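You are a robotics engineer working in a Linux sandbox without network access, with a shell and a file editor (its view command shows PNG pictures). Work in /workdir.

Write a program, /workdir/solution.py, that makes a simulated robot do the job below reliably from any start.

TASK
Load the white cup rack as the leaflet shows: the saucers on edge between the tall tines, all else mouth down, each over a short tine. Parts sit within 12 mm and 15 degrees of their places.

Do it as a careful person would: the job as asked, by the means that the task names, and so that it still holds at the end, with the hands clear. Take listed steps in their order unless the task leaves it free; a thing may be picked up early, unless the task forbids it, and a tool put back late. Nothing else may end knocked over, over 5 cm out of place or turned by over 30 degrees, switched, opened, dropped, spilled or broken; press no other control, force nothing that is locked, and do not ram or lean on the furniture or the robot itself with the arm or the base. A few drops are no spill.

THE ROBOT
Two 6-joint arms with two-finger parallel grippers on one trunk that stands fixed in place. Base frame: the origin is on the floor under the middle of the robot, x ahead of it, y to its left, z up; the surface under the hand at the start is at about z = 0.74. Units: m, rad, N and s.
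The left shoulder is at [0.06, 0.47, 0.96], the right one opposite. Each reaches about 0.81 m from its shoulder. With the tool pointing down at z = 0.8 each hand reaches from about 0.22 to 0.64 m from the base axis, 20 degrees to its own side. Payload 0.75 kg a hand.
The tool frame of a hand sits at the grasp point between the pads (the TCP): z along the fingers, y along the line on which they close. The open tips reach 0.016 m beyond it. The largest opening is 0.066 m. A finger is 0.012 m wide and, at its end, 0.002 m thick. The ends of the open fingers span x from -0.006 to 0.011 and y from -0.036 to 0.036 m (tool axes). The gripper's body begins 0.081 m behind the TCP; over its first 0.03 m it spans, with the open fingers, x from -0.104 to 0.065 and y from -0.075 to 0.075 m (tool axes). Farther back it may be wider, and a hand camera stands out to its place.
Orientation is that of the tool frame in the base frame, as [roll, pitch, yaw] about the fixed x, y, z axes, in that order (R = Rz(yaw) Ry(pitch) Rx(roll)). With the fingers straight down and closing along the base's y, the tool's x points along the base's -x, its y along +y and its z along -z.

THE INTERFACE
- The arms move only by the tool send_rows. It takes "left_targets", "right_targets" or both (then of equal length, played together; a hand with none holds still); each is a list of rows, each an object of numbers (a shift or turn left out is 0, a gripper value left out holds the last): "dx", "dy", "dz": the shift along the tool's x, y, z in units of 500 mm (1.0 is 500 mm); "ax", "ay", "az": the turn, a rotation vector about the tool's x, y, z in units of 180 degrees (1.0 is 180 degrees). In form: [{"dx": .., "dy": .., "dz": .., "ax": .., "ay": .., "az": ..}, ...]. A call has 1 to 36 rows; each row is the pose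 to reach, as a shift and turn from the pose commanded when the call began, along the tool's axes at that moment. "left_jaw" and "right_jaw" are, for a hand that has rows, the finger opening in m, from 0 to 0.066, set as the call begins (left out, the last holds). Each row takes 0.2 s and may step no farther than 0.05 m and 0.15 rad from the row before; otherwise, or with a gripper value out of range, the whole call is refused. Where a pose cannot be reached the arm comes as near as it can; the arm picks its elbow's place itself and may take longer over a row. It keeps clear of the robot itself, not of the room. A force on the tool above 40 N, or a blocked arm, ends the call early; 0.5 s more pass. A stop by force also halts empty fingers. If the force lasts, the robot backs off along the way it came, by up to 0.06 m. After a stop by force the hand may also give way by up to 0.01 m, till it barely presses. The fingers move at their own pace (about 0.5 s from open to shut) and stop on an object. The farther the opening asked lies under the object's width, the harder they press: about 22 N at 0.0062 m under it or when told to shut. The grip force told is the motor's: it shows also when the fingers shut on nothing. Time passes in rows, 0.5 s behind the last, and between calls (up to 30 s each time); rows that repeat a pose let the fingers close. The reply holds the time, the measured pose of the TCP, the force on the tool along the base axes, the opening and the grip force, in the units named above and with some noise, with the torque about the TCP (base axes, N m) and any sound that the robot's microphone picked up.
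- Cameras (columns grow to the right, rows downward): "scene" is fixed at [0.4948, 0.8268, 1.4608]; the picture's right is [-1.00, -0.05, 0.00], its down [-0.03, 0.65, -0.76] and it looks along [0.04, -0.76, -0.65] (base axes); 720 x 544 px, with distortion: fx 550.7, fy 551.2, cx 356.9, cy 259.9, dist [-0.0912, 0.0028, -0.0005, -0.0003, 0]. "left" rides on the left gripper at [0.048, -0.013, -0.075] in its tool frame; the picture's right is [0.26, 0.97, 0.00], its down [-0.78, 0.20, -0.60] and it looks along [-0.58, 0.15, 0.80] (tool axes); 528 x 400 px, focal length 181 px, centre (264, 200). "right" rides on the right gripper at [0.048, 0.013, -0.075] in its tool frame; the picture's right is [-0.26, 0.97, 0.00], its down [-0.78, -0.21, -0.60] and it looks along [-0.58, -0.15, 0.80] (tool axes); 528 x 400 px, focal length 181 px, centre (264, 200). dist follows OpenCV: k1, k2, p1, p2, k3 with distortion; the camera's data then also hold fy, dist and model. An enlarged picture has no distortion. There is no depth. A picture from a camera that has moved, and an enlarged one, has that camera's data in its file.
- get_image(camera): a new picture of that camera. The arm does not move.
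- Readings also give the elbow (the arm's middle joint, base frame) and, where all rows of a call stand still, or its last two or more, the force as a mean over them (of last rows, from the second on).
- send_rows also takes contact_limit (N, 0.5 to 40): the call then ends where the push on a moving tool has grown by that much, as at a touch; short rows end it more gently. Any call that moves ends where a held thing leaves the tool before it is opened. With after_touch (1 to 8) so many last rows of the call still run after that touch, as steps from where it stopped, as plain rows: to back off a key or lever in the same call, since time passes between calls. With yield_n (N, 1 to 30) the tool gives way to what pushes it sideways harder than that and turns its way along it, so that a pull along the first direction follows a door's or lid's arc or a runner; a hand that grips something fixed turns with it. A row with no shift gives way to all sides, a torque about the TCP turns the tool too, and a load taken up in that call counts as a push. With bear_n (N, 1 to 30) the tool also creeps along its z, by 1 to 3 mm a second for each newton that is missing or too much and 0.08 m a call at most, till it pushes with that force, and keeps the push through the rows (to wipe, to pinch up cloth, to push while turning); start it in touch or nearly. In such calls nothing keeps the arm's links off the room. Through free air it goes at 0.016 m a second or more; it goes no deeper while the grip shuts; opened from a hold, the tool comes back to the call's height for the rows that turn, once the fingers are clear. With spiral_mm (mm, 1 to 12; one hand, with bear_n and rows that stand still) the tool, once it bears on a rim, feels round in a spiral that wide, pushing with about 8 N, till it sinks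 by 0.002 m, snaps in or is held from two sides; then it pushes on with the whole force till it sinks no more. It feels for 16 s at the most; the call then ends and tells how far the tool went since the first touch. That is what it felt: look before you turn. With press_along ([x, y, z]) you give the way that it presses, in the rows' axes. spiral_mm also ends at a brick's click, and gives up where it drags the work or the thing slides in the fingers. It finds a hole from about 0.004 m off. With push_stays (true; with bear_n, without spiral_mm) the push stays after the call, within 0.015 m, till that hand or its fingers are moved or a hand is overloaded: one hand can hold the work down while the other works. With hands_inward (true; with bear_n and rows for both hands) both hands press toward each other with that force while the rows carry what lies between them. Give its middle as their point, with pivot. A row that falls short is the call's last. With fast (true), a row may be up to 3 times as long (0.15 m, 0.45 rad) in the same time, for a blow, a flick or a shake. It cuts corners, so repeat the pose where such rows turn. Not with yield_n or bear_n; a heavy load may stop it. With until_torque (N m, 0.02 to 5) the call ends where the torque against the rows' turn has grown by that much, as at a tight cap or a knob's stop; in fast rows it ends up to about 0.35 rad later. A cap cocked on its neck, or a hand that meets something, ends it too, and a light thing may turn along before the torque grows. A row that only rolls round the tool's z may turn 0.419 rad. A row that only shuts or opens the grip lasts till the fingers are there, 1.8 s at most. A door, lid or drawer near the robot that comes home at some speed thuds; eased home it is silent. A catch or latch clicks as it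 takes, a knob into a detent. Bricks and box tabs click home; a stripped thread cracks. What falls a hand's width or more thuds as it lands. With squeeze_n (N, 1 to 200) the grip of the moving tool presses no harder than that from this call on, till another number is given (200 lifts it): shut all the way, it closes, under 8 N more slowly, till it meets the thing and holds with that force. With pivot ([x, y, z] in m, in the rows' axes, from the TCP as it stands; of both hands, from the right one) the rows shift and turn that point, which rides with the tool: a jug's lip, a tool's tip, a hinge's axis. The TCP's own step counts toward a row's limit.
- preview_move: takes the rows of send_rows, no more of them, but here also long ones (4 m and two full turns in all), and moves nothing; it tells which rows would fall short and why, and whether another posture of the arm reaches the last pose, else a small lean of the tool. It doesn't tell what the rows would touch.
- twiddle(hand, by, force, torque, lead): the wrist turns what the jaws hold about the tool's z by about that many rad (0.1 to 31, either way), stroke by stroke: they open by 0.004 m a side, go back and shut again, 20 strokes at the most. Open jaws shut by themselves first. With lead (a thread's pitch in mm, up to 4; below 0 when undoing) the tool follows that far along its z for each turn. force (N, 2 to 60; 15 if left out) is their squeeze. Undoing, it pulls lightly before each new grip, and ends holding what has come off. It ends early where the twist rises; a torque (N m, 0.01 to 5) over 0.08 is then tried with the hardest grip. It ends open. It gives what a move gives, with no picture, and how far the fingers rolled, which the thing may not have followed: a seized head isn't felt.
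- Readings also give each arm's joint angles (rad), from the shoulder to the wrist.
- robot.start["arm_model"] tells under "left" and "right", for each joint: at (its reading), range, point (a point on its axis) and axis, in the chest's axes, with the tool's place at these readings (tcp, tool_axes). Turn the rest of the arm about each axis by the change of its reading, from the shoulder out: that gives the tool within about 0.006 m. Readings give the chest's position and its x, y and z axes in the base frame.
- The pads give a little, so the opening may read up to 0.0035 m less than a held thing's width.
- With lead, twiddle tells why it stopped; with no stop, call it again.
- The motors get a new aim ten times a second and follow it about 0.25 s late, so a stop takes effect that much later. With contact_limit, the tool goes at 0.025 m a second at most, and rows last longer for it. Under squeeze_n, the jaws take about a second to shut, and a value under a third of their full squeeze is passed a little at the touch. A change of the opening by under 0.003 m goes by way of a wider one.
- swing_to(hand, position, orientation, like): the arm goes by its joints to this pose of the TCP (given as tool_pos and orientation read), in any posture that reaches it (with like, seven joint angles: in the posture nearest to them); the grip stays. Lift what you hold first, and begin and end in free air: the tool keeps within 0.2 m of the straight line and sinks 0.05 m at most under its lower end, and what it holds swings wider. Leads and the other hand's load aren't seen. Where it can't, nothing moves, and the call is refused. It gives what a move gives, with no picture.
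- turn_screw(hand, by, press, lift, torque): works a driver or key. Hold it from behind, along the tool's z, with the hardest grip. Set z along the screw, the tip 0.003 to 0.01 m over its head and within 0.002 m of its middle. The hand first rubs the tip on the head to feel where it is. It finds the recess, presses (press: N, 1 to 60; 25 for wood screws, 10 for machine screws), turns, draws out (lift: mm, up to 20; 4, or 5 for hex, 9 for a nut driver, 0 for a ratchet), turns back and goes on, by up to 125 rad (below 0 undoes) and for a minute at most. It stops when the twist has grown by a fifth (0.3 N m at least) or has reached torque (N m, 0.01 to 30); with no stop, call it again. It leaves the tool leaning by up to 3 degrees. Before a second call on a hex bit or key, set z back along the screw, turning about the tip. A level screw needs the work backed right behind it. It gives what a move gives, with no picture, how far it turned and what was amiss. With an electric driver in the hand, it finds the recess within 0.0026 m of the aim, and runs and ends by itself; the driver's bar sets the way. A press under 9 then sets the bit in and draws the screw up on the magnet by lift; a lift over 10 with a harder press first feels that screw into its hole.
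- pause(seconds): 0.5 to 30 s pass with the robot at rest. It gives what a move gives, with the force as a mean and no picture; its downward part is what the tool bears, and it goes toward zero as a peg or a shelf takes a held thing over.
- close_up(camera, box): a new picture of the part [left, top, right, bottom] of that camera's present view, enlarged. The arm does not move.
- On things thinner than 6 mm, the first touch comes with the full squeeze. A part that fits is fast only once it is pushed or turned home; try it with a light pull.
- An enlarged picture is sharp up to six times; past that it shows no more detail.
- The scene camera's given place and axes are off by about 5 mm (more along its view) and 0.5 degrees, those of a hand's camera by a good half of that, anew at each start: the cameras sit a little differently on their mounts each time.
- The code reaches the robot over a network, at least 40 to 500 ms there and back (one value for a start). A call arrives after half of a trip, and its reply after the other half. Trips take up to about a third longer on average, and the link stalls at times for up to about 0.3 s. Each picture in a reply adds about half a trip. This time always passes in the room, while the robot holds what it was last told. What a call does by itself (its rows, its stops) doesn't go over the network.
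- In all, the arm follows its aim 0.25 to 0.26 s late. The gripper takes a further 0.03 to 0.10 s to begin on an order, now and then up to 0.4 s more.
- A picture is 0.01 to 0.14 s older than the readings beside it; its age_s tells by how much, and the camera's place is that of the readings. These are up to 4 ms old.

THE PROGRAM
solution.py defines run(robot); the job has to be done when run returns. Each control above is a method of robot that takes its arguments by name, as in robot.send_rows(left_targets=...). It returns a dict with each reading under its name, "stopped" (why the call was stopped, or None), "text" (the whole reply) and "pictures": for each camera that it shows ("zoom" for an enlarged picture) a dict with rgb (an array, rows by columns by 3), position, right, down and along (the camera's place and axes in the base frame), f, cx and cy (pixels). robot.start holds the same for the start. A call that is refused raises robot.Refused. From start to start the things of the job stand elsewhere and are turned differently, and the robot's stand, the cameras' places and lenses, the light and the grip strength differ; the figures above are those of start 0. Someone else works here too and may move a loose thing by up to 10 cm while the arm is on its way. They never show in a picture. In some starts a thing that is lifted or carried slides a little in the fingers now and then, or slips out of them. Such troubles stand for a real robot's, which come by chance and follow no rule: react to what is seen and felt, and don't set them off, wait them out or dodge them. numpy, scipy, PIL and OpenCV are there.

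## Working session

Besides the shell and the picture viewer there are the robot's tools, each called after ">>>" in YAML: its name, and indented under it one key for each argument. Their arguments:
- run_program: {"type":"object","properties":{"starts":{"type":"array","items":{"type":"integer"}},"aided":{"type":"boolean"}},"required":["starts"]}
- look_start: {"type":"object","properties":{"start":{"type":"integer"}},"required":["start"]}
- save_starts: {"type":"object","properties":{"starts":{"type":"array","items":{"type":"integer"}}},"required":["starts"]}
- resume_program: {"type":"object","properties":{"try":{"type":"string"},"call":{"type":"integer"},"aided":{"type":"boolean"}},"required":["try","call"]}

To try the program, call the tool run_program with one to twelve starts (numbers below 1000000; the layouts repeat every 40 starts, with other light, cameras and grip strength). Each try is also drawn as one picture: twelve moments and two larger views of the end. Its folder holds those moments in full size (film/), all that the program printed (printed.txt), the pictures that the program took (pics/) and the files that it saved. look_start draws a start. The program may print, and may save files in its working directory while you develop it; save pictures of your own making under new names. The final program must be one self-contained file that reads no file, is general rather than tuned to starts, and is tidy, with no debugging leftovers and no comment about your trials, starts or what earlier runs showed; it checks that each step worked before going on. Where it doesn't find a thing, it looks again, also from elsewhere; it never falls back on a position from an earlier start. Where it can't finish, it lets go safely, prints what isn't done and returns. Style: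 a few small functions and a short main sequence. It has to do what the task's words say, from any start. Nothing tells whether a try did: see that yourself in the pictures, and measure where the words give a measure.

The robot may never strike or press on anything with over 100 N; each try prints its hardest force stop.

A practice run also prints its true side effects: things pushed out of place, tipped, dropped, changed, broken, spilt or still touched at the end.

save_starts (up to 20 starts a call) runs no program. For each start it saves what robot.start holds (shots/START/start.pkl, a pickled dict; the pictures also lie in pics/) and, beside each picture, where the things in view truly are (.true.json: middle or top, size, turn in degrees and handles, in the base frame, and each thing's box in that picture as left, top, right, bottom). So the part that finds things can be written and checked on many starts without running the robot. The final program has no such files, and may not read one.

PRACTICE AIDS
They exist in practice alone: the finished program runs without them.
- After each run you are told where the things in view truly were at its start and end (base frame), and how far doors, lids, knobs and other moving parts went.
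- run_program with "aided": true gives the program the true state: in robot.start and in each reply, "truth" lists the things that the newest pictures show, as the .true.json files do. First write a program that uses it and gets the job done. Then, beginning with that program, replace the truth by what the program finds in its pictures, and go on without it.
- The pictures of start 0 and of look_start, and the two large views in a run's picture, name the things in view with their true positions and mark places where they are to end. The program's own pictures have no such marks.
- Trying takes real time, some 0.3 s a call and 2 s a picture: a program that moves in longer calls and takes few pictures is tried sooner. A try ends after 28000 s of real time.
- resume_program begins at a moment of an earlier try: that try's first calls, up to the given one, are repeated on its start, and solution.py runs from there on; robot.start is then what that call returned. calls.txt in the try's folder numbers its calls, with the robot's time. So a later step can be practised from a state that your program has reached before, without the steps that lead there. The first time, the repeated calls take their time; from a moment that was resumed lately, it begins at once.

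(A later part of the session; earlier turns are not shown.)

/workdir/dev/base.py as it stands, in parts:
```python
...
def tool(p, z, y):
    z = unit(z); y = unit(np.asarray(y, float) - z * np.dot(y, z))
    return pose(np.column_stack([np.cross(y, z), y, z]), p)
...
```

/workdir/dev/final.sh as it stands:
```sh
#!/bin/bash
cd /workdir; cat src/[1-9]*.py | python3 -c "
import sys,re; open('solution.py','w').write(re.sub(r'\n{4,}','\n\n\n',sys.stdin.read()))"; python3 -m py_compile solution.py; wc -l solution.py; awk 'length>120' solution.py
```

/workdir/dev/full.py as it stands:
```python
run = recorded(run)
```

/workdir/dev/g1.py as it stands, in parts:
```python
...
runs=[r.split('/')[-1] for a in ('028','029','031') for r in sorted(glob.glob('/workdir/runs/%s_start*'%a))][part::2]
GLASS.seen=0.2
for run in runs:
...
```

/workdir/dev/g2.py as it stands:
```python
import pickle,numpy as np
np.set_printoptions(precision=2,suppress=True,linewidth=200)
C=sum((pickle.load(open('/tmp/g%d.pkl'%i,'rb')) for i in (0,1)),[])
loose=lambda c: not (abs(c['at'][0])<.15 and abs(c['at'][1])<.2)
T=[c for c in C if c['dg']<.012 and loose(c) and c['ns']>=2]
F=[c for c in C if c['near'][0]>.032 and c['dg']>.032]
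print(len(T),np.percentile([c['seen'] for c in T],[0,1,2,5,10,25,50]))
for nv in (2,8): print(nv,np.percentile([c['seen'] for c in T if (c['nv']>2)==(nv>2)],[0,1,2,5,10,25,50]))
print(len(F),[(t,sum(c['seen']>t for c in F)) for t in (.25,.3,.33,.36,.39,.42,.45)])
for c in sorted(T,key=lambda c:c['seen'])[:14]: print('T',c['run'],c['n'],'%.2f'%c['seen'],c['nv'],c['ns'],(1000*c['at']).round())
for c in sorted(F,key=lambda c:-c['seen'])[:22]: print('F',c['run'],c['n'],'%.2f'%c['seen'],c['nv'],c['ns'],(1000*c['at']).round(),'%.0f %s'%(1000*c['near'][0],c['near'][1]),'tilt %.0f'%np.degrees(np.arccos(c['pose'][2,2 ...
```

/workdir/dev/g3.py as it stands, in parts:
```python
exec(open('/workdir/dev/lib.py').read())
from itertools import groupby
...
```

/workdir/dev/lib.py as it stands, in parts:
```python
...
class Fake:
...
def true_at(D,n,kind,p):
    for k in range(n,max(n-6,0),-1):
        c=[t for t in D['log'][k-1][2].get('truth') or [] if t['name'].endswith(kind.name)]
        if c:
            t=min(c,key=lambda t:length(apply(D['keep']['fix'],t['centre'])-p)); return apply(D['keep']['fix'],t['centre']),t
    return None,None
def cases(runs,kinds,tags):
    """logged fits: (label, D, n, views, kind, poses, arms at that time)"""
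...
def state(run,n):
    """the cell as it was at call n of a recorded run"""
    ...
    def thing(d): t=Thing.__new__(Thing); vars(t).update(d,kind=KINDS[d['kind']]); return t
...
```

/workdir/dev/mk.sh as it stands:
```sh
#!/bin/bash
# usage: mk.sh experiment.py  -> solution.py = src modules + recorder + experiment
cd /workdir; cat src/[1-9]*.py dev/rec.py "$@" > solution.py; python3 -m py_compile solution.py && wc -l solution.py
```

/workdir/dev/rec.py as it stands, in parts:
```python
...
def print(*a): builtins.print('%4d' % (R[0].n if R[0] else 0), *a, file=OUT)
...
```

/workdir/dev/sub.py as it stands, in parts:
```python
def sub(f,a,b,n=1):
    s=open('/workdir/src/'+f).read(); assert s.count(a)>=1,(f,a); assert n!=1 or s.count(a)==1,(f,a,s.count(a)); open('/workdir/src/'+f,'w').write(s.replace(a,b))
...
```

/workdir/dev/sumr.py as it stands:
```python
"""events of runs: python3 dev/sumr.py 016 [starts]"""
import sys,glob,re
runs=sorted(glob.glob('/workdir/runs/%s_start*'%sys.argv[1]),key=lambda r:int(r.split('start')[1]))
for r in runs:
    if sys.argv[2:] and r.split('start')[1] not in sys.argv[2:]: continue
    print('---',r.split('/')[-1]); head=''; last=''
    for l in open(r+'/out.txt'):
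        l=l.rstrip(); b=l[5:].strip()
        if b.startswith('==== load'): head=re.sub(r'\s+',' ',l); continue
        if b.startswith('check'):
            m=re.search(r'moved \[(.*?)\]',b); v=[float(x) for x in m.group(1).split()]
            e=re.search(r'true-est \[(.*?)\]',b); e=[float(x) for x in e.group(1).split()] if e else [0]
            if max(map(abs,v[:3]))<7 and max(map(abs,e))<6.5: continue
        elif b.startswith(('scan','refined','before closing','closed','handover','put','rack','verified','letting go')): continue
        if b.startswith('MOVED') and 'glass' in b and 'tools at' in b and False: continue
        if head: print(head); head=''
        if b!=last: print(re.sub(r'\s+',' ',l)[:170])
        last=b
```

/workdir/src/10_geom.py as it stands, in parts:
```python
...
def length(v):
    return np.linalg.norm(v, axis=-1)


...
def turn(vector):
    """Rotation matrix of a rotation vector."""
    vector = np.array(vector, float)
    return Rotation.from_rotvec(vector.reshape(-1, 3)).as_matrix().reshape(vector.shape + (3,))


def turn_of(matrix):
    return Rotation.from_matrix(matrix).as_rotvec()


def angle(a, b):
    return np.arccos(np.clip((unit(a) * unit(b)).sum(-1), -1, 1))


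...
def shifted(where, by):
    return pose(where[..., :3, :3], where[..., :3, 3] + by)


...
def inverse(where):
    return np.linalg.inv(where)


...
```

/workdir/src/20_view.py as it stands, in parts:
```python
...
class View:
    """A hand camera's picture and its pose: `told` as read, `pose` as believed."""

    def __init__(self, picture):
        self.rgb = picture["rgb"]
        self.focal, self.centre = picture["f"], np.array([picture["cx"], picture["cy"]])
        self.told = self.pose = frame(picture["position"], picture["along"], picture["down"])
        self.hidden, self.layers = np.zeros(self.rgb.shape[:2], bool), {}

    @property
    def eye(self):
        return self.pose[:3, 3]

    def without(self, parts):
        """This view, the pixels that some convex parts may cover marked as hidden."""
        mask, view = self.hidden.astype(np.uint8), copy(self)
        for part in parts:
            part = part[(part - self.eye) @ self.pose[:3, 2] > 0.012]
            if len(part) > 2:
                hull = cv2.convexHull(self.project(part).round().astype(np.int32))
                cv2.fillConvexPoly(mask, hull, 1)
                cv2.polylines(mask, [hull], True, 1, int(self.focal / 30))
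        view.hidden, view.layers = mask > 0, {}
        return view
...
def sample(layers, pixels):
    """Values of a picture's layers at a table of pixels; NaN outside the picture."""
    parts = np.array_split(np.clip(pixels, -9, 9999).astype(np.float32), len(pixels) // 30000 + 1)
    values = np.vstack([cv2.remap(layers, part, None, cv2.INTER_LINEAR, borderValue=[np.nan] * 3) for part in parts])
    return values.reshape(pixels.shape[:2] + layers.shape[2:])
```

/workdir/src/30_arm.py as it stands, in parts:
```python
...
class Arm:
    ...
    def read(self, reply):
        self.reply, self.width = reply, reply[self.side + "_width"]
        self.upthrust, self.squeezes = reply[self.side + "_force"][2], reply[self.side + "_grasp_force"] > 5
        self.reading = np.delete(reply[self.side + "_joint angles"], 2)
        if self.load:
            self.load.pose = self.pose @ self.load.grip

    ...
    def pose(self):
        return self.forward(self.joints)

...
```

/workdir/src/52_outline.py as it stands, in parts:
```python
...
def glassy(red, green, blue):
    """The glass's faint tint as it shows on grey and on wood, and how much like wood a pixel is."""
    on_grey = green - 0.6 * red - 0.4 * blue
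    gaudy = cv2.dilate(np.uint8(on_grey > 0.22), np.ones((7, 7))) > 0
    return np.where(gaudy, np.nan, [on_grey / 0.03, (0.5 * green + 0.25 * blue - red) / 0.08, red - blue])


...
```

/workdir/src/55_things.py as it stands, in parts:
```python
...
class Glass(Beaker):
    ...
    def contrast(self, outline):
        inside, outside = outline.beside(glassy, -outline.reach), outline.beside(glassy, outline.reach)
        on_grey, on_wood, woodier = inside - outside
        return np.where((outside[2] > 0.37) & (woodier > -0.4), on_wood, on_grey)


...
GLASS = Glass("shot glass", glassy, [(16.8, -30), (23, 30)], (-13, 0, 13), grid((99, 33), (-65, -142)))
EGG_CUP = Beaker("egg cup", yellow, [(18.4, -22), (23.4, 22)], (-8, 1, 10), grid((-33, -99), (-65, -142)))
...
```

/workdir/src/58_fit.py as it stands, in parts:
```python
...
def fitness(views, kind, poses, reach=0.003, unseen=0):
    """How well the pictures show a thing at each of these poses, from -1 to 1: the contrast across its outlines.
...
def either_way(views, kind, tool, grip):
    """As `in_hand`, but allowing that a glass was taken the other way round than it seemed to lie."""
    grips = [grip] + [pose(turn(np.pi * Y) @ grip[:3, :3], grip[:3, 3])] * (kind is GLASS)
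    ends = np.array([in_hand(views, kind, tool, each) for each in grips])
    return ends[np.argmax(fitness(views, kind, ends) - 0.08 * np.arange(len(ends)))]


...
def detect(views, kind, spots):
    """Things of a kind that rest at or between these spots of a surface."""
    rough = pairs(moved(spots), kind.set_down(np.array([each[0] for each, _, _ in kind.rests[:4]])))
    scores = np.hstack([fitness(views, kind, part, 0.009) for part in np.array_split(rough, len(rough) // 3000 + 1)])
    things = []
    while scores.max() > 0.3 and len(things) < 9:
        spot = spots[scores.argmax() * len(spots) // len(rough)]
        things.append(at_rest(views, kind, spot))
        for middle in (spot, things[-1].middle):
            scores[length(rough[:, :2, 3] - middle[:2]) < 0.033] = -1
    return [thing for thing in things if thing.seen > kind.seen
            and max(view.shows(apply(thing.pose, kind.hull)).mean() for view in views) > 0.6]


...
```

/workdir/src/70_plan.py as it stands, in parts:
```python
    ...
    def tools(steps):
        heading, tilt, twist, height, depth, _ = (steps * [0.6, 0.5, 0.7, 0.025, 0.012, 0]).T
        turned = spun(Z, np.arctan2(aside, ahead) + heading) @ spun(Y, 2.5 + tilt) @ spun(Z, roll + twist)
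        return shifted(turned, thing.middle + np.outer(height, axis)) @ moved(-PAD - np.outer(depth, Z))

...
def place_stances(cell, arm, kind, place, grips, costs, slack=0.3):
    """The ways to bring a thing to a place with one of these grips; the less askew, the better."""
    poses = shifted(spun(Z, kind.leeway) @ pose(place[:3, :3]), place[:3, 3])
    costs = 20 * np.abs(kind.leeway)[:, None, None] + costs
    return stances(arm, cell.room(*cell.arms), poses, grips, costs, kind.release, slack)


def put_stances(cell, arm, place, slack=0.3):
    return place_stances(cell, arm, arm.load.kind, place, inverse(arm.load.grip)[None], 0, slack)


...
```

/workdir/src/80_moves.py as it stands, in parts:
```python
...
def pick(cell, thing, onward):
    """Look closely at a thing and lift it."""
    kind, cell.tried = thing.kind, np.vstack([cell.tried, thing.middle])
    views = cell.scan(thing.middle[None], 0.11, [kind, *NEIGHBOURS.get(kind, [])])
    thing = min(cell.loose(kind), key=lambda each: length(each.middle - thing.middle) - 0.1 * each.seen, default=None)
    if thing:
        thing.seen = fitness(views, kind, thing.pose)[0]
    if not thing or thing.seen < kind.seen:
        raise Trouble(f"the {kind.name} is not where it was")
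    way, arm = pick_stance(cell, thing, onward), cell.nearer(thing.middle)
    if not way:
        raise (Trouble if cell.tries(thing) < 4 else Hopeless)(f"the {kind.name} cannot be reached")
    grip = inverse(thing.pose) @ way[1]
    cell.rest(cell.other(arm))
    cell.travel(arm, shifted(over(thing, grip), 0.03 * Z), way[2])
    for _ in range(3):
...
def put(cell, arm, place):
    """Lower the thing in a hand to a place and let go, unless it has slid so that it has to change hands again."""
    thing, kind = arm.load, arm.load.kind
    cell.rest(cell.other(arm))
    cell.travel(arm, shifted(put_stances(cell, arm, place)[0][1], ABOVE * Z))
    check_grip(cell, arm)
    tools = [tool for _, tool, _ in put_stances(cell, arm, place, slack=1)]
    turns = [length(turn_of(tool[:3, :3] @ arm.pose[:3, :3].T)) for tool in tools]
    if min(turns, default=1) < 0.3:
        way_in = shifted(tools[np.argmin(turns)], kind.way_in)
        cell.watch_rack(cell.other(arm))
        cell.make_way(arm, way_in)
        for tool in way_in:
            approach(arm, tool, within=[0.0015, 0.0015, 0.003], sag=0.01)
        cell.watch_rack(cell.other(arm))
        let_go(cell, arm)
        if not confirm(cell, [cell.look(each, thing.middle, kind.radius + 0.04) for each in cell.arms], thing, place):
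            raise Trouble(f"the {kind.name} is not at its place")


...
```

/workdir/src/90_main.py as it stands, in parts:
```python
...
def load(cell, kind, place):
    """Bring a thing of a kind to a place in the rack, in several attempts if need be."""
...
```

```bash
cd /workdir; export OMP_NUM_THREADS=1 OPENBLAS_NUM_THREADS=1; cat > /tmp/chk.py <<'E'
exec(open('/workdir/dev/lib.py').read())
E=[]
for lab,D,n,views,kind,poses,A in cases(['031','028_start144','028_start127','029_start158'],[GLASS],['check']):
    arm=min(A.values(),key=lambda a:length(a.pose[:3,3]-poses[-1][:3,3]))
    P=either_way(views,kind,arm.pose,inverse(arm.pose)@poses[0])
    p,t=true_at(D,n,kind,P[:3,3])
    if t: E.append([1000*length(p-P[:3,3]),abs(t['tilt']-np.degrees(angle(P[:3,2],Z))),fitness(views,kind,P)[0]])
E=np.array(E); print(len(E),E.mean(0),np.percentile(E,[5,50,95,100],axis=0))
E
python3 /tmp/chk.py > /tmp/old.txt &
sleep 5
cat > /tmp/e.py <<'E'
exec(open('dev/sub.py').read())
sub('20_view.py','borderValue=[np.nan] * 3','borderValue=[np.nan] * 4')
sub('52_outline.py','''and how much like wood a pixel is."""''','''and how warm and how bright a pixel is."""''')
sub('52_outline.py','/ 0.08, red - blue])','/ 0.08, red - blue, green])')
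sub('55_things.py','''        on_grey, on_wood, woodier = inside - outside
        return np.where((outside[2] > 0.37) & (woodier > -0.4), on_wood, on_grey)
''','''        (on_grey, on_wood, warmer, brighter), (warm, bright) = inside - outside, outside[2:]
        pale_wood = (warm > 0.12) & (bright > 5) & (brighter > -0.35)
        return np.where(((warm > 0.37) | pale_wood) & (warmer > -0.4), on_wood, on_grey)
''')
sub('55_things.py','''    @property
    def underside(self):''','''    @property
    def found(self):
        """Whether it was seen well enough; a standing glass needs less, as stray edges seldom look like one."""
        return self.seen > self.kind.seen - 0.07 * (self.kind is GLASS and self.pose[2, 2] > 0.9)

    @property
    def underside(self):''')
sub('58_fit.py','''    return [thing for thing in things if thing.seen > kind.seen
            and max(''','''    return [thing for thing in things
            if thing.found and max(''')
sub('80_moves.py','if not thing or thing.seen < kind.seen:','if not thing or not thing.found:')
sub('70_plan.py','''def put_stances(cell, arm, place, slack=0.3):
    return place_stances(cell, arm, arm.load.kind, place, inverse(arm.load.grip)[None], 0, slack)
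''','''def put_stances(cell, arm, place, slack=0.3, leans=(0,)):
    """The ways to bring the thing in a hand to a place, where it may arrive leaning by one of these angles."""
    grip = inverse(arm.load.grip)
    grips = pose(turn(np.outer(leans, grip[:3, 1]))) @ grip
    return place_stances(cell, arm, arm.load.kind, place, grips, 30 * np.abs(leans), slack)
''')
sub('80_moves.py','put_stances(cell, arm, place, slack=1)]','put_stances(cell, arm, place, 1, np.linspace(-0.12, 0.12, 5))]')
E
python3 /tmp/e.py; python3 /tmp/chk.py; wait; cat /tmp/old.txt
cat > /tmp/a.py <<'E'
exec(open('/workdir/dev/lib.py').read())
run='031_start170'
for n in (776,788,800,812,972,1004,1038):
    D,cell=state(run,n); arm=cell.arms[0]; place=cell.rack@EGG_CUP.places[0]
    w=put_stances(cell,arm,place,1,np.linspace(-.12,.12,5))
    print(n,[(round(c,1),round(length(turn_of(t[:3,:3]@arm.pose[:3,:3].T)),2),i) for c,t,i in w])
E
python3 /tmp/a.py | sed 's/np.float64//g;s/np.int64//g'
```

```text
135 [1.4464 0.818  0.5329] [[0.6003 0.0697 0.4295]
 [1.2928 0.6494 0.5298]
 [2.7847 2.3504 0.6412]
 [4.0806 3.7246 0.6671]]
135 [1.4336 0.8067 0.5319] [[0.6311 0.0623 0.4273]
 [1.2645 0.5883 0.5336]
 [2.7905 2.3174 0.6435]
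 [3.5348 3.5891 0.6741]]
776 [((3.5), (0.32), (1)), ((3.5), (0.07), (1)), ((4.4), (0.1), (0)), ((4.4), (0.33), (0))]
788 [((2.9), (0.25), (1)), ((2.9), (0.08), (1))]
800 [((4.6), (0.14), (0)), ((4.7), (0.36), (0))]
812 [((3.3), (0.11), (1)), ((3.4), (0.25), (1))]
972 [((5.0), (0.24), (0)), ((5.3), (0.06), (0))]
1004 [((5.7), (0.03), (0)), ((5.9), (0.25), (0))]
1038 [((3.1), (0.22), (1)), ((3.3), (0.05), (1))]
```

```bash
cd /workdir; export OMP_NUM_THREADS=1 OPENBLAS_NUM_THREADS=1; cat > /tmp/e.py <<'E'
exec(open('dev/sub.py').read())
sub('80_moves.py','''    tools = [tool for _, tool, _ in put_stances(cell, arm, place, 1, np.linspace(-0.12, 0.12, 5))]
    turns = [length(turn_of(tool[:3, :3] @ arm.pose[:3, :3].T)) for tool in tools]
''','''    ways = put_stances(cell, arm, place, 1) or put_stances(cell, arm, place, 1, (-0.12, -0.06, 0.06, 0.12))
    turns = [length(turn_of(tool[:3, :3] @ arm.pose[:3, :3].T)) for _, tool, _ in ways]
''')
sub('80_moves.py','shifted(tools[np.argmin(turns)], kind.way_in)','shifted(ways[np.argmin(turns)][1], kind.way_in)')
E
python3 /tmp/e.py; grep -n "put_stances\|def put\|detect" dev/rec.py dev/kin.py | head
sed -i 's/^GLASS.seen=0.2/GLASS.seen=0.27/' dev/g1.py
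(python3 dev/g1.py 0 > /tmp/g0.txt 2>&1 &); python3 dev/g1.py 1 > /tmp/g1.txt 2>&1; while pgrep -f dev/g1.py >/dev/null; do sleep 3; done; python3 dev/g2.py | sed 's/np.int64//g' | awk 'NR<=10 || (NR>18 && NR<27)'
cat > /tmp/c.py <<'E'
import glob,re
# how often the steps repeat per place, over the logged runs
for f in sorted(glob.glob('/workdir/runs/0[23][189]_start*/out.txt')):
    cur=None;n=0
    for l in open(f):
        if '====' in l:
            if n>6: print(f.split('/')[-2],cur.strip()[:50],n)
            cur=l;n=0
        elif re.search(r'\d+  (put|handover)$',l.strip()): n+=1
E
python3 /tmp/c.py
```

```text
dev/kin.py:14:detect=lambda *a:[]
324 [0.4  0.44 0.47 0.49 0.51 0.55 0.61]
2 [0.4  0.46 0.49 0.52 0.54 0.59 0.64]
8 [0.42 0.44 0.46 0.48 0.5  0.52 0.57]
108 [(0.25, (94)), (0.3, (58)), (0.33, (25)), (0.36, (6)), (0.39, (0)), (0.42, (0)), (0.45, (0))]
T 028_start144 570 0.40 2 2 [  65. -534.   23.]
T 028_start127 81 0.42 6 3 [  72. -252.   31.]
T 029_start152 543 0.42 2 2 [ -64. -493.   23.]
T 028_start153 79 0.44 6 3 [-134. -479.   21.]
T 028_start153 79 0.45 6 4 [  64. -235.   30.]
T 029_start152 85 0.46 8 2 [ -64. -494.   22.]
F 031_start184 500 0.39 2 1 [-132. -424.   14.] 38 egg cup tilt 85
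F 029_start158 444 0.37 2 2 [ 160. -410.    8.] 74 shot glass tilt 85
F 031_start194 166 0.37 2 2 [ 348. -134.    1.] 241 shot glass tilt 85
F 028_start151 597 0.37 2 2 [ 140. -425.   -2.] 73 shot glass tilt 84
F 031_start194 705 0.36 2 1 [ 59. 334.  15.] 195 espresso saucer tilt 85
F 031_start194 166 0.36 2 2 [ 345. -134.    5.] 239 shot glass tilt 84
F 031_start194 166 0.36 2 2 [232. -85.  15.] 274 shot glass tilt 85
F 029_start155 447 0.36 2 0 [ 327. -114.   -1.] 120 shot glass tilt 85
021_start1 227 ==== load espresso cup [-33.  141.5  35. ] t 5 7
021_start21 572 ==== load egg cup [ -33. -142.   30.] t 1667 7
021_start26 302 ==== load espresso cup [-99.   53.5  35. ] t 7 7
021_start31 337 ==== load espresso cup [-99.  141.5  35. ] t 8 9
029_start146 767 ==== load egg cup [ -99. -142.   30.] t 1606 10
029_start155 644 ==== load shot glass [  33. -142.   38.] t 148 8
031_start170 567 ==== load shot glass [ 33. -65.  38.] t 1249 8
031_start170 744 ==== load egg cup [-33. -65.  30.] t 1694 39
```

```bash
cd /workdir; export OMP_NUM_THREADS=1 OPENBLAS_NUM_THREADS=1; ls runs | grep "^0\(28\|29\|30\|31\)" | sed 's/.*start//' | awk '{print $1%40}' | sort -n | uniq | tr '\n' ' '; echo; timeout 400 python3 dev/kin.py 5 2>&1 | tail -8; dev/final.sh; cp solution.py bak/solution_032.py; cp -r src bak/src_032; dev/mk.sh dev/full.py
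```

```text
0 1 2 3 4 5 6 7 8 9 10 11 12 13 14 15 17 20 21 22 24 26 27 28 31 32 33 34 35 38 
5 glass ok 4s r105/0@20 e2.27 (c6.7 w66) l0/0@45 e0.97 r149/-12@83 e1.59 put(c1.9 f9 t30 e0.78)
5 glass ok 3s r0/0@0 e1.36 (c3.9 w66) l135/-13@66 e1.37 put(c1.7 f11 t45 e0.93)
5 glass ok 8s r29/12@29 e1.02 (c8.4 w66) l180/-12@83 e1.98 r90/0@35 e0.82 l0/12@69 e1.94 r149/-13@79 e1.21 put(c0.4 f12 t30 e1.17)
5 g cup ok 7s r0/1@0 e1.74 (c2.3 w66) l149/1@64 e1.86 put(c0.3 f13 t30 e1.11)
5 g cup ok 7s r0/9@0 e1.37 (c6.5 w66) l89/0@44 e1.01 r180/-7@69 e1.34 put(c1.1 f9 t0 e0.67)
5 g cup ok 5s r0/1@0 e1.58 (c2.5 w66) l165/-8@75 e1.20 put(c0.1 f12 t15 e0.83)
5 g cup ok 7s r0/10@0 e1.98 (c8.2 w66) l90/0@44 e1.01 r180/-7@69 e1.34 put(c2.8 f6 t0 e1.11)
5 cpu 93 {'rows': 6181, 'calls': 480}
1646 solution.py
1772 solution.py
```

>>> run_program:
  starts: [194,170,216,218,219,223,225,229,230,236]
  aided: true

```text
start 194: the program ran to its end; ended at 2191 s after 926 calls; force stops 0; side effects: none; picture: runs/032_start194/film.png
truly, at the start (base frame, m): espresso saucer middle [0.57, 0.299, 0.808], turned -90.0 degrees; espresso saucer middle [0.57, 0.253, 0.808], turned -90.0 degrees; espresso saucer middle [0.57, 0.207, 0.808], turned -90.0 degrees; espresso saucer middle [0.57, 0.161, 0.808], turned -90.0 degrees; espresso cup middle [0.455, 0.28, 0.775], turned -90.0 degrees; espresso cup middle [0.455, 0.185, 0.775], turned -90.0 degrees; espresso cup middle [0.381, 0.277, 0.775], turned 179.0 degrees; espresso cup middle [0.363, 0.185, 0.775], turned -90.0 degrees; shot glass middle [0.507, -0.464, 0.778], turned 66.0 degrees; shot glass middle [0.405, -0.572, 0.77], turned -100.0 degrees; shot glass middle [0.603, -0.509, 0.778], turned 152.0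 degrees; shot glass middle [0.741, -0.457, 0.77], turned 2.0 degrees; egg cup middle [0.438, -0.38, 0.77], turned -90.0 degrees; egg cup middle [0.423, -0.454, 0.77], turned -104.0 degrees; egg cup middle [0.356, -0.38, 0.77], turned -90.0 degrees; egg cup middle [0.337, -0.475, 0.77], turned -13.0 degrees
truly, at the end (base frame, m): espresso saucer middle [0.554, -0.041, 0.817], turned 1.0 degrees; espresso saucer middle [0.554, -0.086, 0.817], turned 0.0 degrees; espresso saucer middle [0.554, 0.004, 0.817], turned 0.0 degrees; espresso saucer middle [0.554, 0.049, 0.817], turned -5.0 degrees; espresso cup middle [0.447, -0.046, 0.783], turned 168.0 degrees; espresso cup middle [0.381, 0.043, 0.783], turned 109.0 degrees; espresso cup middle [0.381, -0.047, 0.783], turned -134.0 degrees; espresso cup middle [0.447, 0.042, 0.783], turned 136.0 degrees; shot glass middle [0.579, -0.164, 0.786], turned 175.0 degrees; shot glass middle [0.58, -0.241, 0.786], turned -130.0 degrees; shot glass middle [0.512, -0.165, 0.786], turned -122.0 degrees; shot glass middle [0.513, -0.241, 0.786], turned 41.0 degrees; egg cup middle [0.381, -0.165, 0.778], turned 130.0 degrees; egg cup middle [0.381, -0.241, 0.778], turned 149.0 degrees; egg cup middle [0.446, -0.166, 0.778], turned 131.0 degrees; egg cup middle [0.447, -0.241, 0.778], turned 74.0 degrees

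start 170: the program ran to its end; ended at 2138 s after 991 calls; force stops 2, the hardest at 40 N; side effects: none; picture: runs/032_start170/film.png
truly, at the start (base frame, m): espresso saucer middle [0.62, 0.399, 0.808], turned -90.0 degrees; espresso saucer middle [0.62, 0.353, 0.808], turned -90.0 degrees; espresso saucer middle [0.62, 0.307, 0.808], turned -90.0 degrees; espresso saucer middle [0.62, 0.261, 0.808], turned -90.0 degrees; espresso cup middle [0.505, 0.38, 0.775], turned -90.0 degrees; espresso cup middle [0.505, 0.285, 0.775], turned -90.0 degrees; espresso cup middle [0.419, 0.397, 0.775], turned 5.0 degrees; espresso cup middle [0.413, 0.285, 0.775], turned -90.0 degrees; shot glass middle [0.694, -0.34, 0.778], turned 37.0 degrees; shot glass middle [0.663, -0.476, 0.77], turned -34.0 degrees; shot glass middle [0.777, -0.292, 0.77], turned 177.0 degrees; shot glass middle [0.628, -0.246, 0.778], turned -33.0 degrees; egg cup middle [0.505, -0.261, 0.77], turned 134.0 degrees; egg cup middle [0.488, -0.372, 0.77], turned -90.0 degrees; egg cup middle [0.422, -0.26, 0.77], turned 83.0 degrees; egg cup middle [0.406, -0.372, 0.77], turned -90.0 degrees
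truly, at the end (base frame, m): espresso saucer middle [0.604, 0.059, 0.817], turned -3.0 degrees; espresso saucer middle [0.604, 0.014, 0.817], turned 179.0 degrees; espresso saucer middle [0.604, 0.149, 0.817], turned -4.0 degrees; espresso saucer middle [0.604, 0.104, 0.817], turned -6.0 degrees; espresso cup middle [0.428, 0.144, 0.783], turned -100.0 degrees; espresso cup middle [0.496, 0.053, 0.783], turned -167.0 degrees; espresso cup middle [0.43, 0.051, 0.783], turned 102.0 degrees; espresso cup middle [0.494, 0.143, 0.783], turned -100.0 degrees; shot glass middle [0.563, -0.065, 0.786], turned 16.0 degrees; shot glass middle [0.63, -0.143, 0.786], turned 168.0 degrees; shot glass middle [0.629, -0.065, 0.786], turned 109.0 degrees; shot glass middle [0.564, -0.142, 0.786], turned 82.0 degrees; egg cup middle [0.432, -0.067, 0.778], turned -92.0 degrees; egg cup middle [0.497, -0.143, 0.778], turned -25.0 degrees; egg cup middle [0.431, -0.143, 0.778], turned -9.0 degrees; egg cup middle [0.496, -0.066, 0.778], turned -28.0 degrees

start 216: the program ran to its end; ended at 1892 s after 878 calls; force stops 0; side effects: none; picture: runs/032_start216/film.png
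truly, at the start (base frame, m): espresso saucer middle [0.52, 0.399, 0.808], turned -90.0 degrees; espresso saucer middle [0.52, 0.353, 0.808], turned -90.0 degrees; espresso saucer middle [0.52, 0.307, 0.808], turned -90.0 degrees; espresso saucer middle [0.52, 0.261, 0.808], turned -90.0 degrees; espresso cup middle [0.406, 0.361, 0.775], turned -105.0 degrees; espresso cup middle [0.405, 0.285, 0.775], turned -90.0 degrees; espresso cup middle [0.319, 0.366, 0.775], turned -6.0 degrees; espresso cup middle [0.313, 0.285, 0.775], turned -90.0 degrees; shot glass middle [0.687, -0.257, 0.77], turned -40.0 degrees; shot glass middle [0.48, -0.416, 0.778], turned -10.0 degrees; shot glass middle [0.555, -0.347, 0.778], turned 172.0 degrees; egg cup middle [0.391, -0.261, 0.77], turned -18.0 degrees; egg cup middle [0.388, -0.372, 0.77], turned -90.0 degrees; egg cup middle [0.312, -0.261, 0.77], turned -139.0 degrees; egg cup middle [0.291, -0.381, 0.77], turned -43.0 degrees; cup rack middle [0.428, 0.0, 0.793], turned -90.0 degrees
truly, at the end (base frame, m): espresso saucer middle [0.504, 0.059, 0.817], turned -3.0 degrees; espresso saucer middle [0.504, 0.014, 0.817], turned 0.0 degrees; espresso saucer middle [0.504, 0.104, 0.817], turned -3.0 degrees; espresso saucer middle [0.504, 0.149, 0.817], turned -2.0 degrees; espresso cup middle [0.397, 0.142, 0.783], turned -145.0 degrees; espresso cup middle [0.395, 0.053, 0.783], turned 179.0 degrees; espresso cup middle [0.33, 0.142, 0.783], turned -170.0 degrees; espresso cup middle [0.331, 0.053, 0.783], turned 121.0 degrees; shot glass middle [0.53, -0.065, 0.786], turned 0.0 degrees; shot glass middle [0.463, -0.061, 0.786], turned -38.0 degrees; shot glass middle [0.464, -0.141, 0.786], turned 76.0 degrees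; shot glass middle [0.528, -0.142, 0.786], turned -100.0 degrees; egg cup middle [0.397, -0.064, 0.778], turned -79.0 degrees; egg cup middle [0.397, -0.143, 0.778], turned -23.0 degrees; egg cup middle [0.329, -0.065, 0.778], turned 80.0 degrees; egg cup middle [0.33, -0.142, 0.778], turned -77.0 degrees

start 218: the program ran to its end; ended at 1926 s after 850 calls; force stops 0; side effects: none; picture: runs/032_start218/film.png
truly, at the start (base frame, m): espresso saucer middle [0.52, 0.449, 0.808], turned -90.0 degrees; espresso saucer middle [0.52, 0.403, 0.808], turned -90.0 degrees; espresso saucer middle [0.52, 0.357, 0.808], turned -90.0 degrees; espresso saucer middle [0.52, 0.311, 0.808], turned -90.0 degrees; espresso cup middle [0.405, 0.43, 0.775], turned -90.0 degrees; espresso cup middle [0.405, 0.335, 0.775], turned -90.0 degrees; espresso cup middle [0.296, 0.424, 0.775], turned 35.0 degrees; espresso cup middle [0.313, 0.335, 0.775], turned -90.0 degrees; shot glass middle [0.637, -0.257, 0.77], turned -113.0 degrees; shot glass middle [0.5, -0.196, 0.778], turned -31.0 degrees; shot glass middle [0.454, -0.436, 0.77], turned 128.0 degrees; shot glass middle [0.562, -0.454, 0.76], turned 6.0 degrees; egg cup middle [0.397, -0.246, 0.77], turned -133.0 degrees; egg cup middle [0.388, -0.322, 0.77], turned -90.0 degrees; egg cup middle [0.287, -0.227, 0.77], turned 10.0 degrees; egg cup middle [0.306, -0.322, 0.77], turned -90.0 degrees
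truly, at the end (base frame, m): espresso saucer middle [0.504, 0.154, 0.817], turned -4.0 degrees; espresso saucer middle [0.504, 0.109, 0.817], turned 0.0 degrees; espresso saucer middle [0.504, 0.064, 0.817], turned 0.0 degrees; espresso saucer middle [0.504, 0.198, 0.817], turned -5.0 degrees; espresso cup middle [0.331, 0.193, 0.783], turned -171.0 degrees; espresso cup middle [0.333, 0.103, 0.783], turned -82.0 degrees; espresso cup middle [0.397, 0.193, 0.783], turned 154.0 degrees; espresso cup middle [0.396, 0.103, 0.783], turned -151.0 degrees; shot glass middle [0.462, -0.012, 0.786], turned 17.0 degrees; shot glass middle [0.465, -0.091, 0.786], turned 103.0 degrees; shot glass middle [0.53, -0.092, 0.786], turned -77.0 degrees; shot glass middle [0.53, -0.013, 0.786], turned -71.0 degrees; egg cup middle [0.331, -0.016, 0.778], turned 70.0 degrees; egg cup middle [0.33, -0.089, 0.778], turned -2.0 degrees; egg cup middle [0.397, -0.091, 0.778], turned -127.0 degrees; egg cup middle [0.397, -0.014, 0.778], turned 17.0 degrees

start 219: the program ran to its end; ended at 1772 s after 838 calls; force stops 0; side effects: none; picture: runs/032_start219/film.png
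truly, at the start (base frame, m): espresso saucer middle [0.57, 0.449, 0.808], turned -90.0 degrees; espresso saucer middle [0.57, 0.403, 0.808], turned -90.0 degrees; espresso saucer middle [0.57, 0.357, 0.808], turned -90.0 degrees; espresso saucer middle [0.57, 0.311, 0.808], turned -90.0 degrees; espresso cup middle [0.439, 0.43, 0.775], turned 159.0 degrees; espresso cup middle [0.455, 0.335, 0.775], turned -90.0 degrees; espresso cup middle [0.363, 0.43, 0.775], turned -90.0 degrees; espresso cup middle [0.365, 0.316, 0.775], turned -62.0 degrees; shot glass middle [0.455, -0.45, 0.77], turned 46.0 degrees; shot glass middle [0.618, -0.232, 0.778], turned 92.0 degrees; shot glass middle [0.546, -0.192, 0.778], turned 103.0 degrees; shot glass middle [0.656, -0.458, 0.76], turned 5.0 degrees; egg cup middle [0.438, -0.23, 0.77], turned -90.0 degrees; egg cup middle [0.438, -0.322, 0.77], turned -90.0 degrees; egg cup middle [0.356, -0.23, 0.77], turned -90.0 degrees; egg cup middle [0.365, -0.332, 0.77], turned -169.0 degrees
truly, at the end (base frame, m): espresso saucer middle [0.554, 0.064, 0.818], turned 1.0 degrees; espresso saucer middle [0.554, 0.199, 0.817], turned -8.0 degrees; espresso cup middle [0.445, 0.191, 0.783], turned -2.0 degrees; espresso cup middle [0.446, 0.104, 0.783], turned -172.0 degrees; espresso cup middle [0.38, 0.104, 0.783], turned 62.0 degrees; espresso cup middle [0.381, 0.19, 0.783], turned 44.0 degrees; shot glass middle [0.579, -0.092, 0.786], turned -61.0 degrees; shot glass middle [0.512, -0.014, 0.786], turned 159.0 degrees; shot glass middle [0.512, -0.09, 0.786], turned 146.0 degrees; shot glass middle [0.579, -0.015, 0.786], turned -32.0 degrees; egg cup middle [0.446, -0.013, 0.778], turned -9.0 degrees; egg cup middle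 [0.446, -0.091, 0.778], turned -46.0 degrees; egg cup middle [0.382, -0.091, 0.778], turned -44.0 degrees; egg cup middle [0.379, -0.014, 0.778], turned -90.0 degrees

start 223: the program ran to its end; ended at 2396 s after 998 calls; force stops 0; side effects: none; picture: runs/032_start223/film.png
truly, at the start (base frame, m): espresso saucer middle [0.62, 0.349, 0.808], turned -90.0 degrees; espresso saucer middle [0.62, 0.303, 0.808], turned -90.0 degrees; espresso saucer middle [0.62, 0.257, 0.808], turned -90.0 degrees; espresso saucer middle [0.62, 0.211, 0.808], turned -90.0 degrees; espresso cup middle [0.505, 0.33, 0.775], turned -90.0 degrees; espresso cup middle [0.504, 0.254, 0.775], turned -176.0 degrees; espresso cup middle [0.413, 0.33, 0.775], turned -90.0 degrees; espresso cup middle [0.413, 0.235, 0.775], turned -90.0 degrees; shot glass middle [0.768, -0.346, 0.77], turned 156.0 degrees; shot glass middle [0.493, -0.561, 0.76], turned 168.0 degrees; shot glass middle [0.616, -0.285, 0.778], turned -106.0 degrees; shot glass middle [0.758, -0.496, 0.77], turned 169.0 degrees; egg cup middle [0.488, -0.33, 0.77], turned -90.0 degrees; egg cup middle [0.5, -0.418, 0.77], turned 129.0 degrees; egg cup middle [0.405, -0.311, 0.77], turned -91.0 degrees; egg cup middle [0.406, -0.422, 0.77], turned -90.0 degrees
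truly, at the end (base frame, m): espresso saucer middle [0.604, 0.008, 0.817], turned 2.0 degrees; espresso saucer middle [0.604, -0.037, 0.817], turned 0.0 degrees; espresso saucer middle [0.604, 0.053, 0.817], turned -2.0 degrees; espresso saucer middle [0.604, 0.098, 0.817], turned -6.0 degrees; espresso cup middle [0.429, 0.093, 0.783], turned -65.0 degrees; espresso cup middle [0.43, 0.003, 0.783], turned -157.0 degrees; espresso cup middle [0.496, 0.091, 0.783], turned -81.0 degrees; espresso cup middle [0.495, 0.003, 0.783], turned 174.0 degrees; shot glass middle [0.561, -0.192, 0.786], turned -5.0 degrees; shot glass middle [0.629, -0.116, 0.786], turned -175.0 degrees; shot glass middle [0.627, -0.192, 0.786], turned 91.0 degrees; shot glass middle [0.565, -0.115, 0.786], turned 38.0 degrees; egg cup middle [0.431, -0.193, 0.778], turned -29.0 degrees; egg cup middle [0.498, -0.115, 0.778], turned -88.0 degrees; egg cup middle [0.43, -0.114, 0.778], turned 110.0 degrees; egg cup middle [0.494, -0.192, 0.778], turned -101.0 degrees

start 225: the program ran to its end; ended at 1945 s after 881 calls; force stops 0; side effects: none; picture: runs/032_start225/film.png
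truly, at the start (base frame, m): espresso saucer middle [0.57, 0.449, 0.808], turned -90.0 degrees; espresso saucer middle [0.57, 0.403, 0.808], turned -90.0 degrees; espresso saucer middle [0.57, 0.357, 0.808], turned -90.0 degrees; espresso saucer middle [0.57, 0.311, 0.808], turned -90.0 degrees; espresso cup middle [0.447, 0.422, 0.775], turned -31.0 degrees; espresso cup middle [0.455, 0.335, 0.775], turned -90.0 degrees; espresso cup middle [0.363, 0.43, 0.775], turned -90.0 degrees; espresso cup middle [0.344, 0.346, 0.775], turned 131.0 degrees; shot glass middle [0.643, -0.226, 0.778], turned -24.0 degrees; shot glass middle [0.699, -0.378, 0.77], turned -116.0 degrees; shot glass middle [0.6, -0.412, 0.77], turned 53.0 degrees; shot glass middle [0.503, -0.454, 0.759], turned -175.0 degrees; egg cup middle [0.438, -0.23, 0.77], turned -90.0 degrees; egg cup middle [0.438, -0.322, 0.77], turned -90.0 degrees; egg cup middle [0.356, -0.23, 0.77], turned -90.0 degrees; egg cup middle [0.339, -0.299, 0.77], turned -10.0 degrees
truly, at the end (base frame, m): espresso saucer middle [0.554, 0.064, 0.818], turned -3.0 degrees; espresso saucer middle [0.554, 0.109, 0.817], turned -1.0 degrees; espresso saucer middle [0.554, 0.153, 0.817], turned -6.0 degrees; espresso saucer middle [0.553, 0.198, 0.817], turned -31.0 degrees; espresso cup middle [0.382, 0.103, 0.783], turned 114.0 degrees; espresso cup middle [0.382, 0.192, 0.783], turned 6.0 degrees; espresso cup middle [0.447, 0.192, 0.783], turned -122.0 degrees; espresso cup middle [0.448, 0.103, 0.783], turned -57.0 degrees; shot glass middle [0.512, -0.092, 0.786], turned 53.0 degrees; shot glass middle [0.511, -0.015, 0.786], turned 15.0 degrees; shot glass middle [0.578, -0.093, 0.786], turned 10.0 degrees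; shot glass middle [0.578, -0.015, 0.786], turned 86.0 degrees; egg cup middle [0.446, -0.093, 0.778], turned -46.0 degrees; egg cup middle [0.446, -0.014, 0.778], turned 144.0 degrees; egg cup middle [0.38, -0.013, 0.778], turned 23.0 degrees; egg cup middle [0.38, -0.094, 0.778], turned 22.0 degrees

start 229: the program ran to its end; ended at 1835 s after 870 calls; force stops 0; side effects: none; picture: runs/032_start229/film.png
truly, at the start (base frame, m): espresso saucer middle [0.52, 0.349, 0.808], turned -90.0 degrees; espresso saucer middle [0.52, 0.303, 0.808], turned -90.0 degrees; espresso saucer middle [0.52, 0.257, 0.808], turned -90.0 degrees; espresso saucer middle [0.52, 0.211, 0.808], turned -90.0 degrees; espresso cup middle [0.402, 0.344, 0.775], turned -61.0 degrees; espresso cup middle [0.405, 0.235, 0.775], turned -90.0 degrees; espresso cup middle [0.313, 0.33, 0.775], turned -90.0 degrees; espresso cup middle [0.313, 0.235, 0.775], turned -90.0 degrees; shot glass middle [0.582, -0.352, 0.778], turned 100.0 degrees; shot glass middle [0.508, -0.485, 0.778], turned -164.0 degrees; shot glass middle [0.489, -0.376, 0.778], turned -178.0 degrees; shot glass middle [0.661, -0.345, 0.77], turned 110.0 degrees; egg cup middle [0.396, -0.316, 0.77], turned 53.0 degrees; egg cup middle [0.388, -0.422, 0.77], turned -90.0 degrees; egg cup middle [0.288, -0.319, 0.77], turned 34.0 degrees; egg cup middle [0.306, -0.422, 0.77], turned -90.0 degrees
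truly, at the end (base frame, m): espresso saucer middle [0.504, 0.009, 0.817], turned -2.0 degrees; espresso saucer middle [0.504, -0.036, 0.817], turned 0.0 degrees; espresso saucer middle [0.504, 0.099, 0.817], turned -4.0 degrees; espresso saucer middle [0.504, 0.054, 0.818], turned 0.0 degrees; espresso cup middle [0.397, 0.005, 0.783], turned 1.0 degrees; espresso cup middle [0.397, 0.093, 0.783], turned -154.0 degrees; espresso cup middle [0.331, 0.092, 0.783], turned 179.0 degrees; espresso cup middle [0.332, 0.004, 0.783], turned 135.0 degrees; shot glass middle [0.527, -0.113, 0.786], turned 129.0 degrees; shot glass middle [0.464, -0.115, 0.786], turned -144.0 degrees; shot glass middle [0.528, -0.193, 0.786], turned -125.0 degrees; shot glass middle [0.463, -0.192, 0.786], turned -74.0 degrees; egg cup middle [0.399, -0.115, 0.778], turned -134.0 degrees; egg cup middle [0.333, -0.114, 0.778], turned 11.0 degrees; egg cup middle [0.329, -0.189, 0.778], turned 25.0 degrees; egg cup middle [0.397, -0.188, 0.778], turned -163.0 degrees

start 230: the program ran to its end; ended at 2182 s after 897 calls; force stops 0; side effects: none; picture: runs/032_start230/film.png
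truly, at the start (base frame, m): espresso saucer middle [0.57, 0.399, 0.808], turned -90.0 degrees; espresso saucer middle [0.57, 0.353, 0.808], turned -90.0 degrees; espresso saucer middle [0.57, 0.307, 0.808], turned -90.0 degrees; espresso saucer middle [0.57, 0.261, 0.808], turned -90.0 degrees; espresso cup middle [0.455, 0.38, 0.775], turned -90.0 degrees; espresso cup middle [0.455, 0.285, 0.775], turned -90.0 degrees; espresso cup middle [0.363, 0.38, 0.775], turned -90.0 degrees; espresso cup middle [0.363, 0.285, 0.775], turned -90.0 degrees; shot glass middle [0.633, -0.286, 0.778], turned -170.0 degrees; shot glass middle [0.51, -0.239, 0.778], turned 20.0 degrees; shot glass middle [0.376, -0.478, 0.77], turned 162.0 degrees; shot glass middle [0.477, -0.424, 0.778], turned -41.0 degrees; egg cup middle [0.438, -0.28, 0.77], turned -90.0 degrees; egg cup middle [0.449, -0.351, 0.77], turned 167.0 degrees; egg cup middle [0.353, -0.297, 0.77], turned -87.0 degrees; egg cup middle [0.376, -0.373, 0.77], turned -155.0 degrees
truly, at the end (base frame, m): espresso saucer middle [0.554, 0.148, 0.817], turned -4.0 degrees; espresso saucer middle [0.554, 0.059, 0.817], turned -3.0 degrees; espresso saucer middle [0.554, 0.013, 0.817], turned -1.0 degrees; espresso saucer middle [0.554, 0.103, 0.817], turned -5.0 degrees; espresso cup middle [0.381, 0.141, 0.783], turned 109.0 degrees; espresso cup middle [0.446, 0.053, 0.783], turned -154.0 degrees; espresso cup middle [0.382, 0.054, 0.783], turned 165.0 degrees; espresso cup middle [0.446, 0.142, 0.783], turned -154.0 degrees; shot glass middle [0.513, -0.066, 0.786], turned 78.0 degrees; shot glass middle [0.514, -0.14, 0.786], turned -89.0 degrees; shot glass middle [0.578, -0.063, 0.786], turned -18.0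 degrees; shot glass middle [0.58, -0.142, 0.786], turned -94.0 degrees; egg cup middle [0.381, -0.142, 0.778], turned 169.0 degrees; egg cup middle [0.379, -0.064, 0.778], turned 160.0 degrees; egg cup middle [0.447, -0.143, 0.778], turned -44.0 degrees; egg cup middle [0.445, -0.064, 0.778], turned 6.0 degrees

start 236: the program ran to its end; ended at 2002 s after 912 calls; force stops 0; side effects: none; picture: runs/032_start236/film.png
truly, at the start (base frame, m): espresso saucer middle [0.52, 0.349, 0.808], turned -90.0 degrees; espresso saucer middle [0.52, 0.303, 0.808], turned -90.0 degrees; espresso saucer middle [0.52, 0.257, 0.808], turned -90.0 degrees; espresso saucer middle [0.52, 0.211, 0.808], turned -90.0 degrees; espresso cup middle [0.405, 0.33, 0.775], turned -90.0 degrees; espresso cup middle [0.405, 0.235, 0.775], turned -90.0 degrees; espresso cup middle [0.304, 0.342, 0.775], turned 17.0 degrees; espresso cup middle [0.327, 0.225, 0.775], turned 19.0 degrees; shot glass middle [0.674, -0.327, 0.76], turned -121.0 degrees; shot glass middle [0.38, -0.512, 0.77], turned 61.0 degrees; shot glass middle [0.711, -0.419, 0.77], turned 43.0 degrees; shot glass middle [0.474, -0.326, 0.778], turned 76.0 degrees; egg cup middle [0.388, -0.33, 0.77], turned -90.0 degrees; egg cup middle [0.388, -0.422, 0.77], turned -90.0 degrees; egg cup middle [0.307, -0.342, 0.77], turned -20.0 degrees; egg cup middle [0.306, -0.422, 0.77], turned -90.0 degrees
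truly, at the end (base frame, m): espresso saucer middle [0.504, 0.099, 0.817], turned -8.0 degrees; espresso saucer middle [0.504, 0.053, 0.817], turned 1.0 degrees; espresso saucer middle [0.504, -0.036, 0.817], turned 0.0 degrees; espresso saucer middle [0.504, 0.008, 0.817], turned -2.0 degrees; espresso cup middle [0.332, 0.004, 0.783], turned 166.0 degrees; espresso cup middle [0.397, 0.003, 0.783], turned 155.0 degrees; espresso cup middle [0.331, 0.091, 0.783], turned 78.0 degrees; espresso cup middle [0.399, 0.091, 0.783], turned 96.0 degrees; shot glass middle [0.53, -0.116, 0.786], turned -167.0 degrees; shot glass middle [0.462, -0.114, 0.786], turned 166.0 degrees; shot glass middle [0.463, -0.193, 0.786], turned 178.0 degrees; shot glass middle [0.529, -0.192, 0.786], turned 134.0 degrees; egg cup middle [0.396, -0.192, 0.778], turned -128.0 degrees; egg cup middle [0.395, -0.117, 0.778], turned -72.0 degrees; egg cup middle [0.33, -0.193, 0.778], turned -92.0 degrees; egg cup middle [0.33, -0.115, 0.778], turned 19.0 degrees
```

```bash
cd /workdir; export OMP_NUM_THREADS=1 OPENBLAS_NUM_THREADS=1; dev/final.sh; cmp solution.py bak/solution_032.py && echo same; python3 dev/sumr.py 032 | grep -v "approach missed\|made way\|==== \|rack view . True\|rack view 2 False\| end t" | cut -c1-180; grep "verified aucer" runs/032_start219/out.txt | tail -4 | cut -c1-150; sed -i 's/0\[23\]\[189\]_/032_/' /tmp/c.py; python3 /tmp/c.py
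```

```text
1646 solution.py
same
--- 032_start170
 83 explored [4, 4, 4, 4] t 202
 120 the right arm did not finish a move: stopped in row 2 (right hand): the force on the tool passed its limit at 40 N (the readings are from after the stop); the comman
 390 check left w 49.8 moved [ 3.6 -1.9 -9. -1.5 0.1 1. ] phi 2 h -7 off 5.2 fit 0.46 true-est [-2. 0.6 -0. ](tool) tilt true 69 est 68 yaw 6
--- 032_start194
 90 explored [4, 4, 4, 4] t 237
 191 check left w 3.4 moved [11.7 -6.1 13.7 5.7 -7.2 -6. ] r54 z5.2 slant 12 lean -18 fit 0.52 true-est [ 0. -0.5 -0.9](tool) tilt true 94 est 94 yaw -42
 303 MOVED espresso cup [-34. 235. 27.] tilt 0 tools at [98, 628]
 305 the espresso cup has been moved
--- 032_start216
 89 explored [4, 4, 4, 4] t 220
 330 check left w 51.5 moved [-2.9 -0.4 10.8 -1.4 3.8 -0.6] phi 4 h 12 off 3.8 fit 0.46 true-est [ 0.4 -0.2 0.2](tool) tilt true 72 est 71 yaw -9
 427 check right w 40.9 moved [-0.5 -0.4 7. 1.7 -0.8 -3.4] phi 2 h 17 off 3.1 fit 0.49 true-est [ 0.2 0.9 -1.3](tool) tilt true 68 est 68 yaw 47
--- 032_start218
 93 explored [4, 4, 4, 4] t 242
 336 MOVED espresso cup [-82. 315. 27.] tilt 0 tools at [125, 814]
 338 the espresso cup has been moved
--- 032_start219
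 88 explored [4, 4, 4, 4] t 215
--- 032_start223
 87 explored [4, 4, 4, 4] t 226
 324 check right w 51.3 moved [-7.7 1.1 -3.3 -2. 2.2 0.1] phi 87 h -6 off 2.1 fit 0.52 true-est [-0.7 -0.1 -0.2](tool) tilt true 135 est 132 yaw -133
--- 032_start225
 87 explored [4, 4, 4, 4] t 214
 450 MOVED shot glass [ 18. -505. 12.] tilt 84 tools at [929, 21]
--- 032_start229
 89 explored [4, 4, 4, 4] t 209
 678 MOVED egg cup [ -86. -324. 22.] tilt 0 tools at [829, 174]
 680 the egg cup has been moved
--- 032_start230
 84 explored [4, 4, 4, 4] t 223
--- 032_start236
 85 explored [4, 4, 4, 4] t 211
 787 MOVED egg cup [ -77. -248. 22.] tilt 0 tools at [759, 177]
 789 the egg cup has been moved
 820   verified aucer [-1.1  2.2  0.9  0.8  4.8 -0.5] fit 0.40 true-est [ 0.8 -0.7  0.1] tilt true 90 est 91 yaw 1
 820   verified aucer [-2.9 -0.2 -1.4 -2.3 -3.4 -0.4] fit 0.31 true-est [2.6 1.7 2.4] tilt true 88 est 88 yaw -4
 820   verified aucer [-1.1  1.8 -0.1 -1.8  0.7  0.5] fit 0.40 true-est [ 0.8 -0.3  0.1] tilt true 88 est 88 yaw -4
 820   verified aucer [-1.2  1.6  2.  -2.3  1.7 -0. ] fit 0.47 true-est [ 0.9 -0.1 -2. ] tilt true 88 est 88 yaw -8
```

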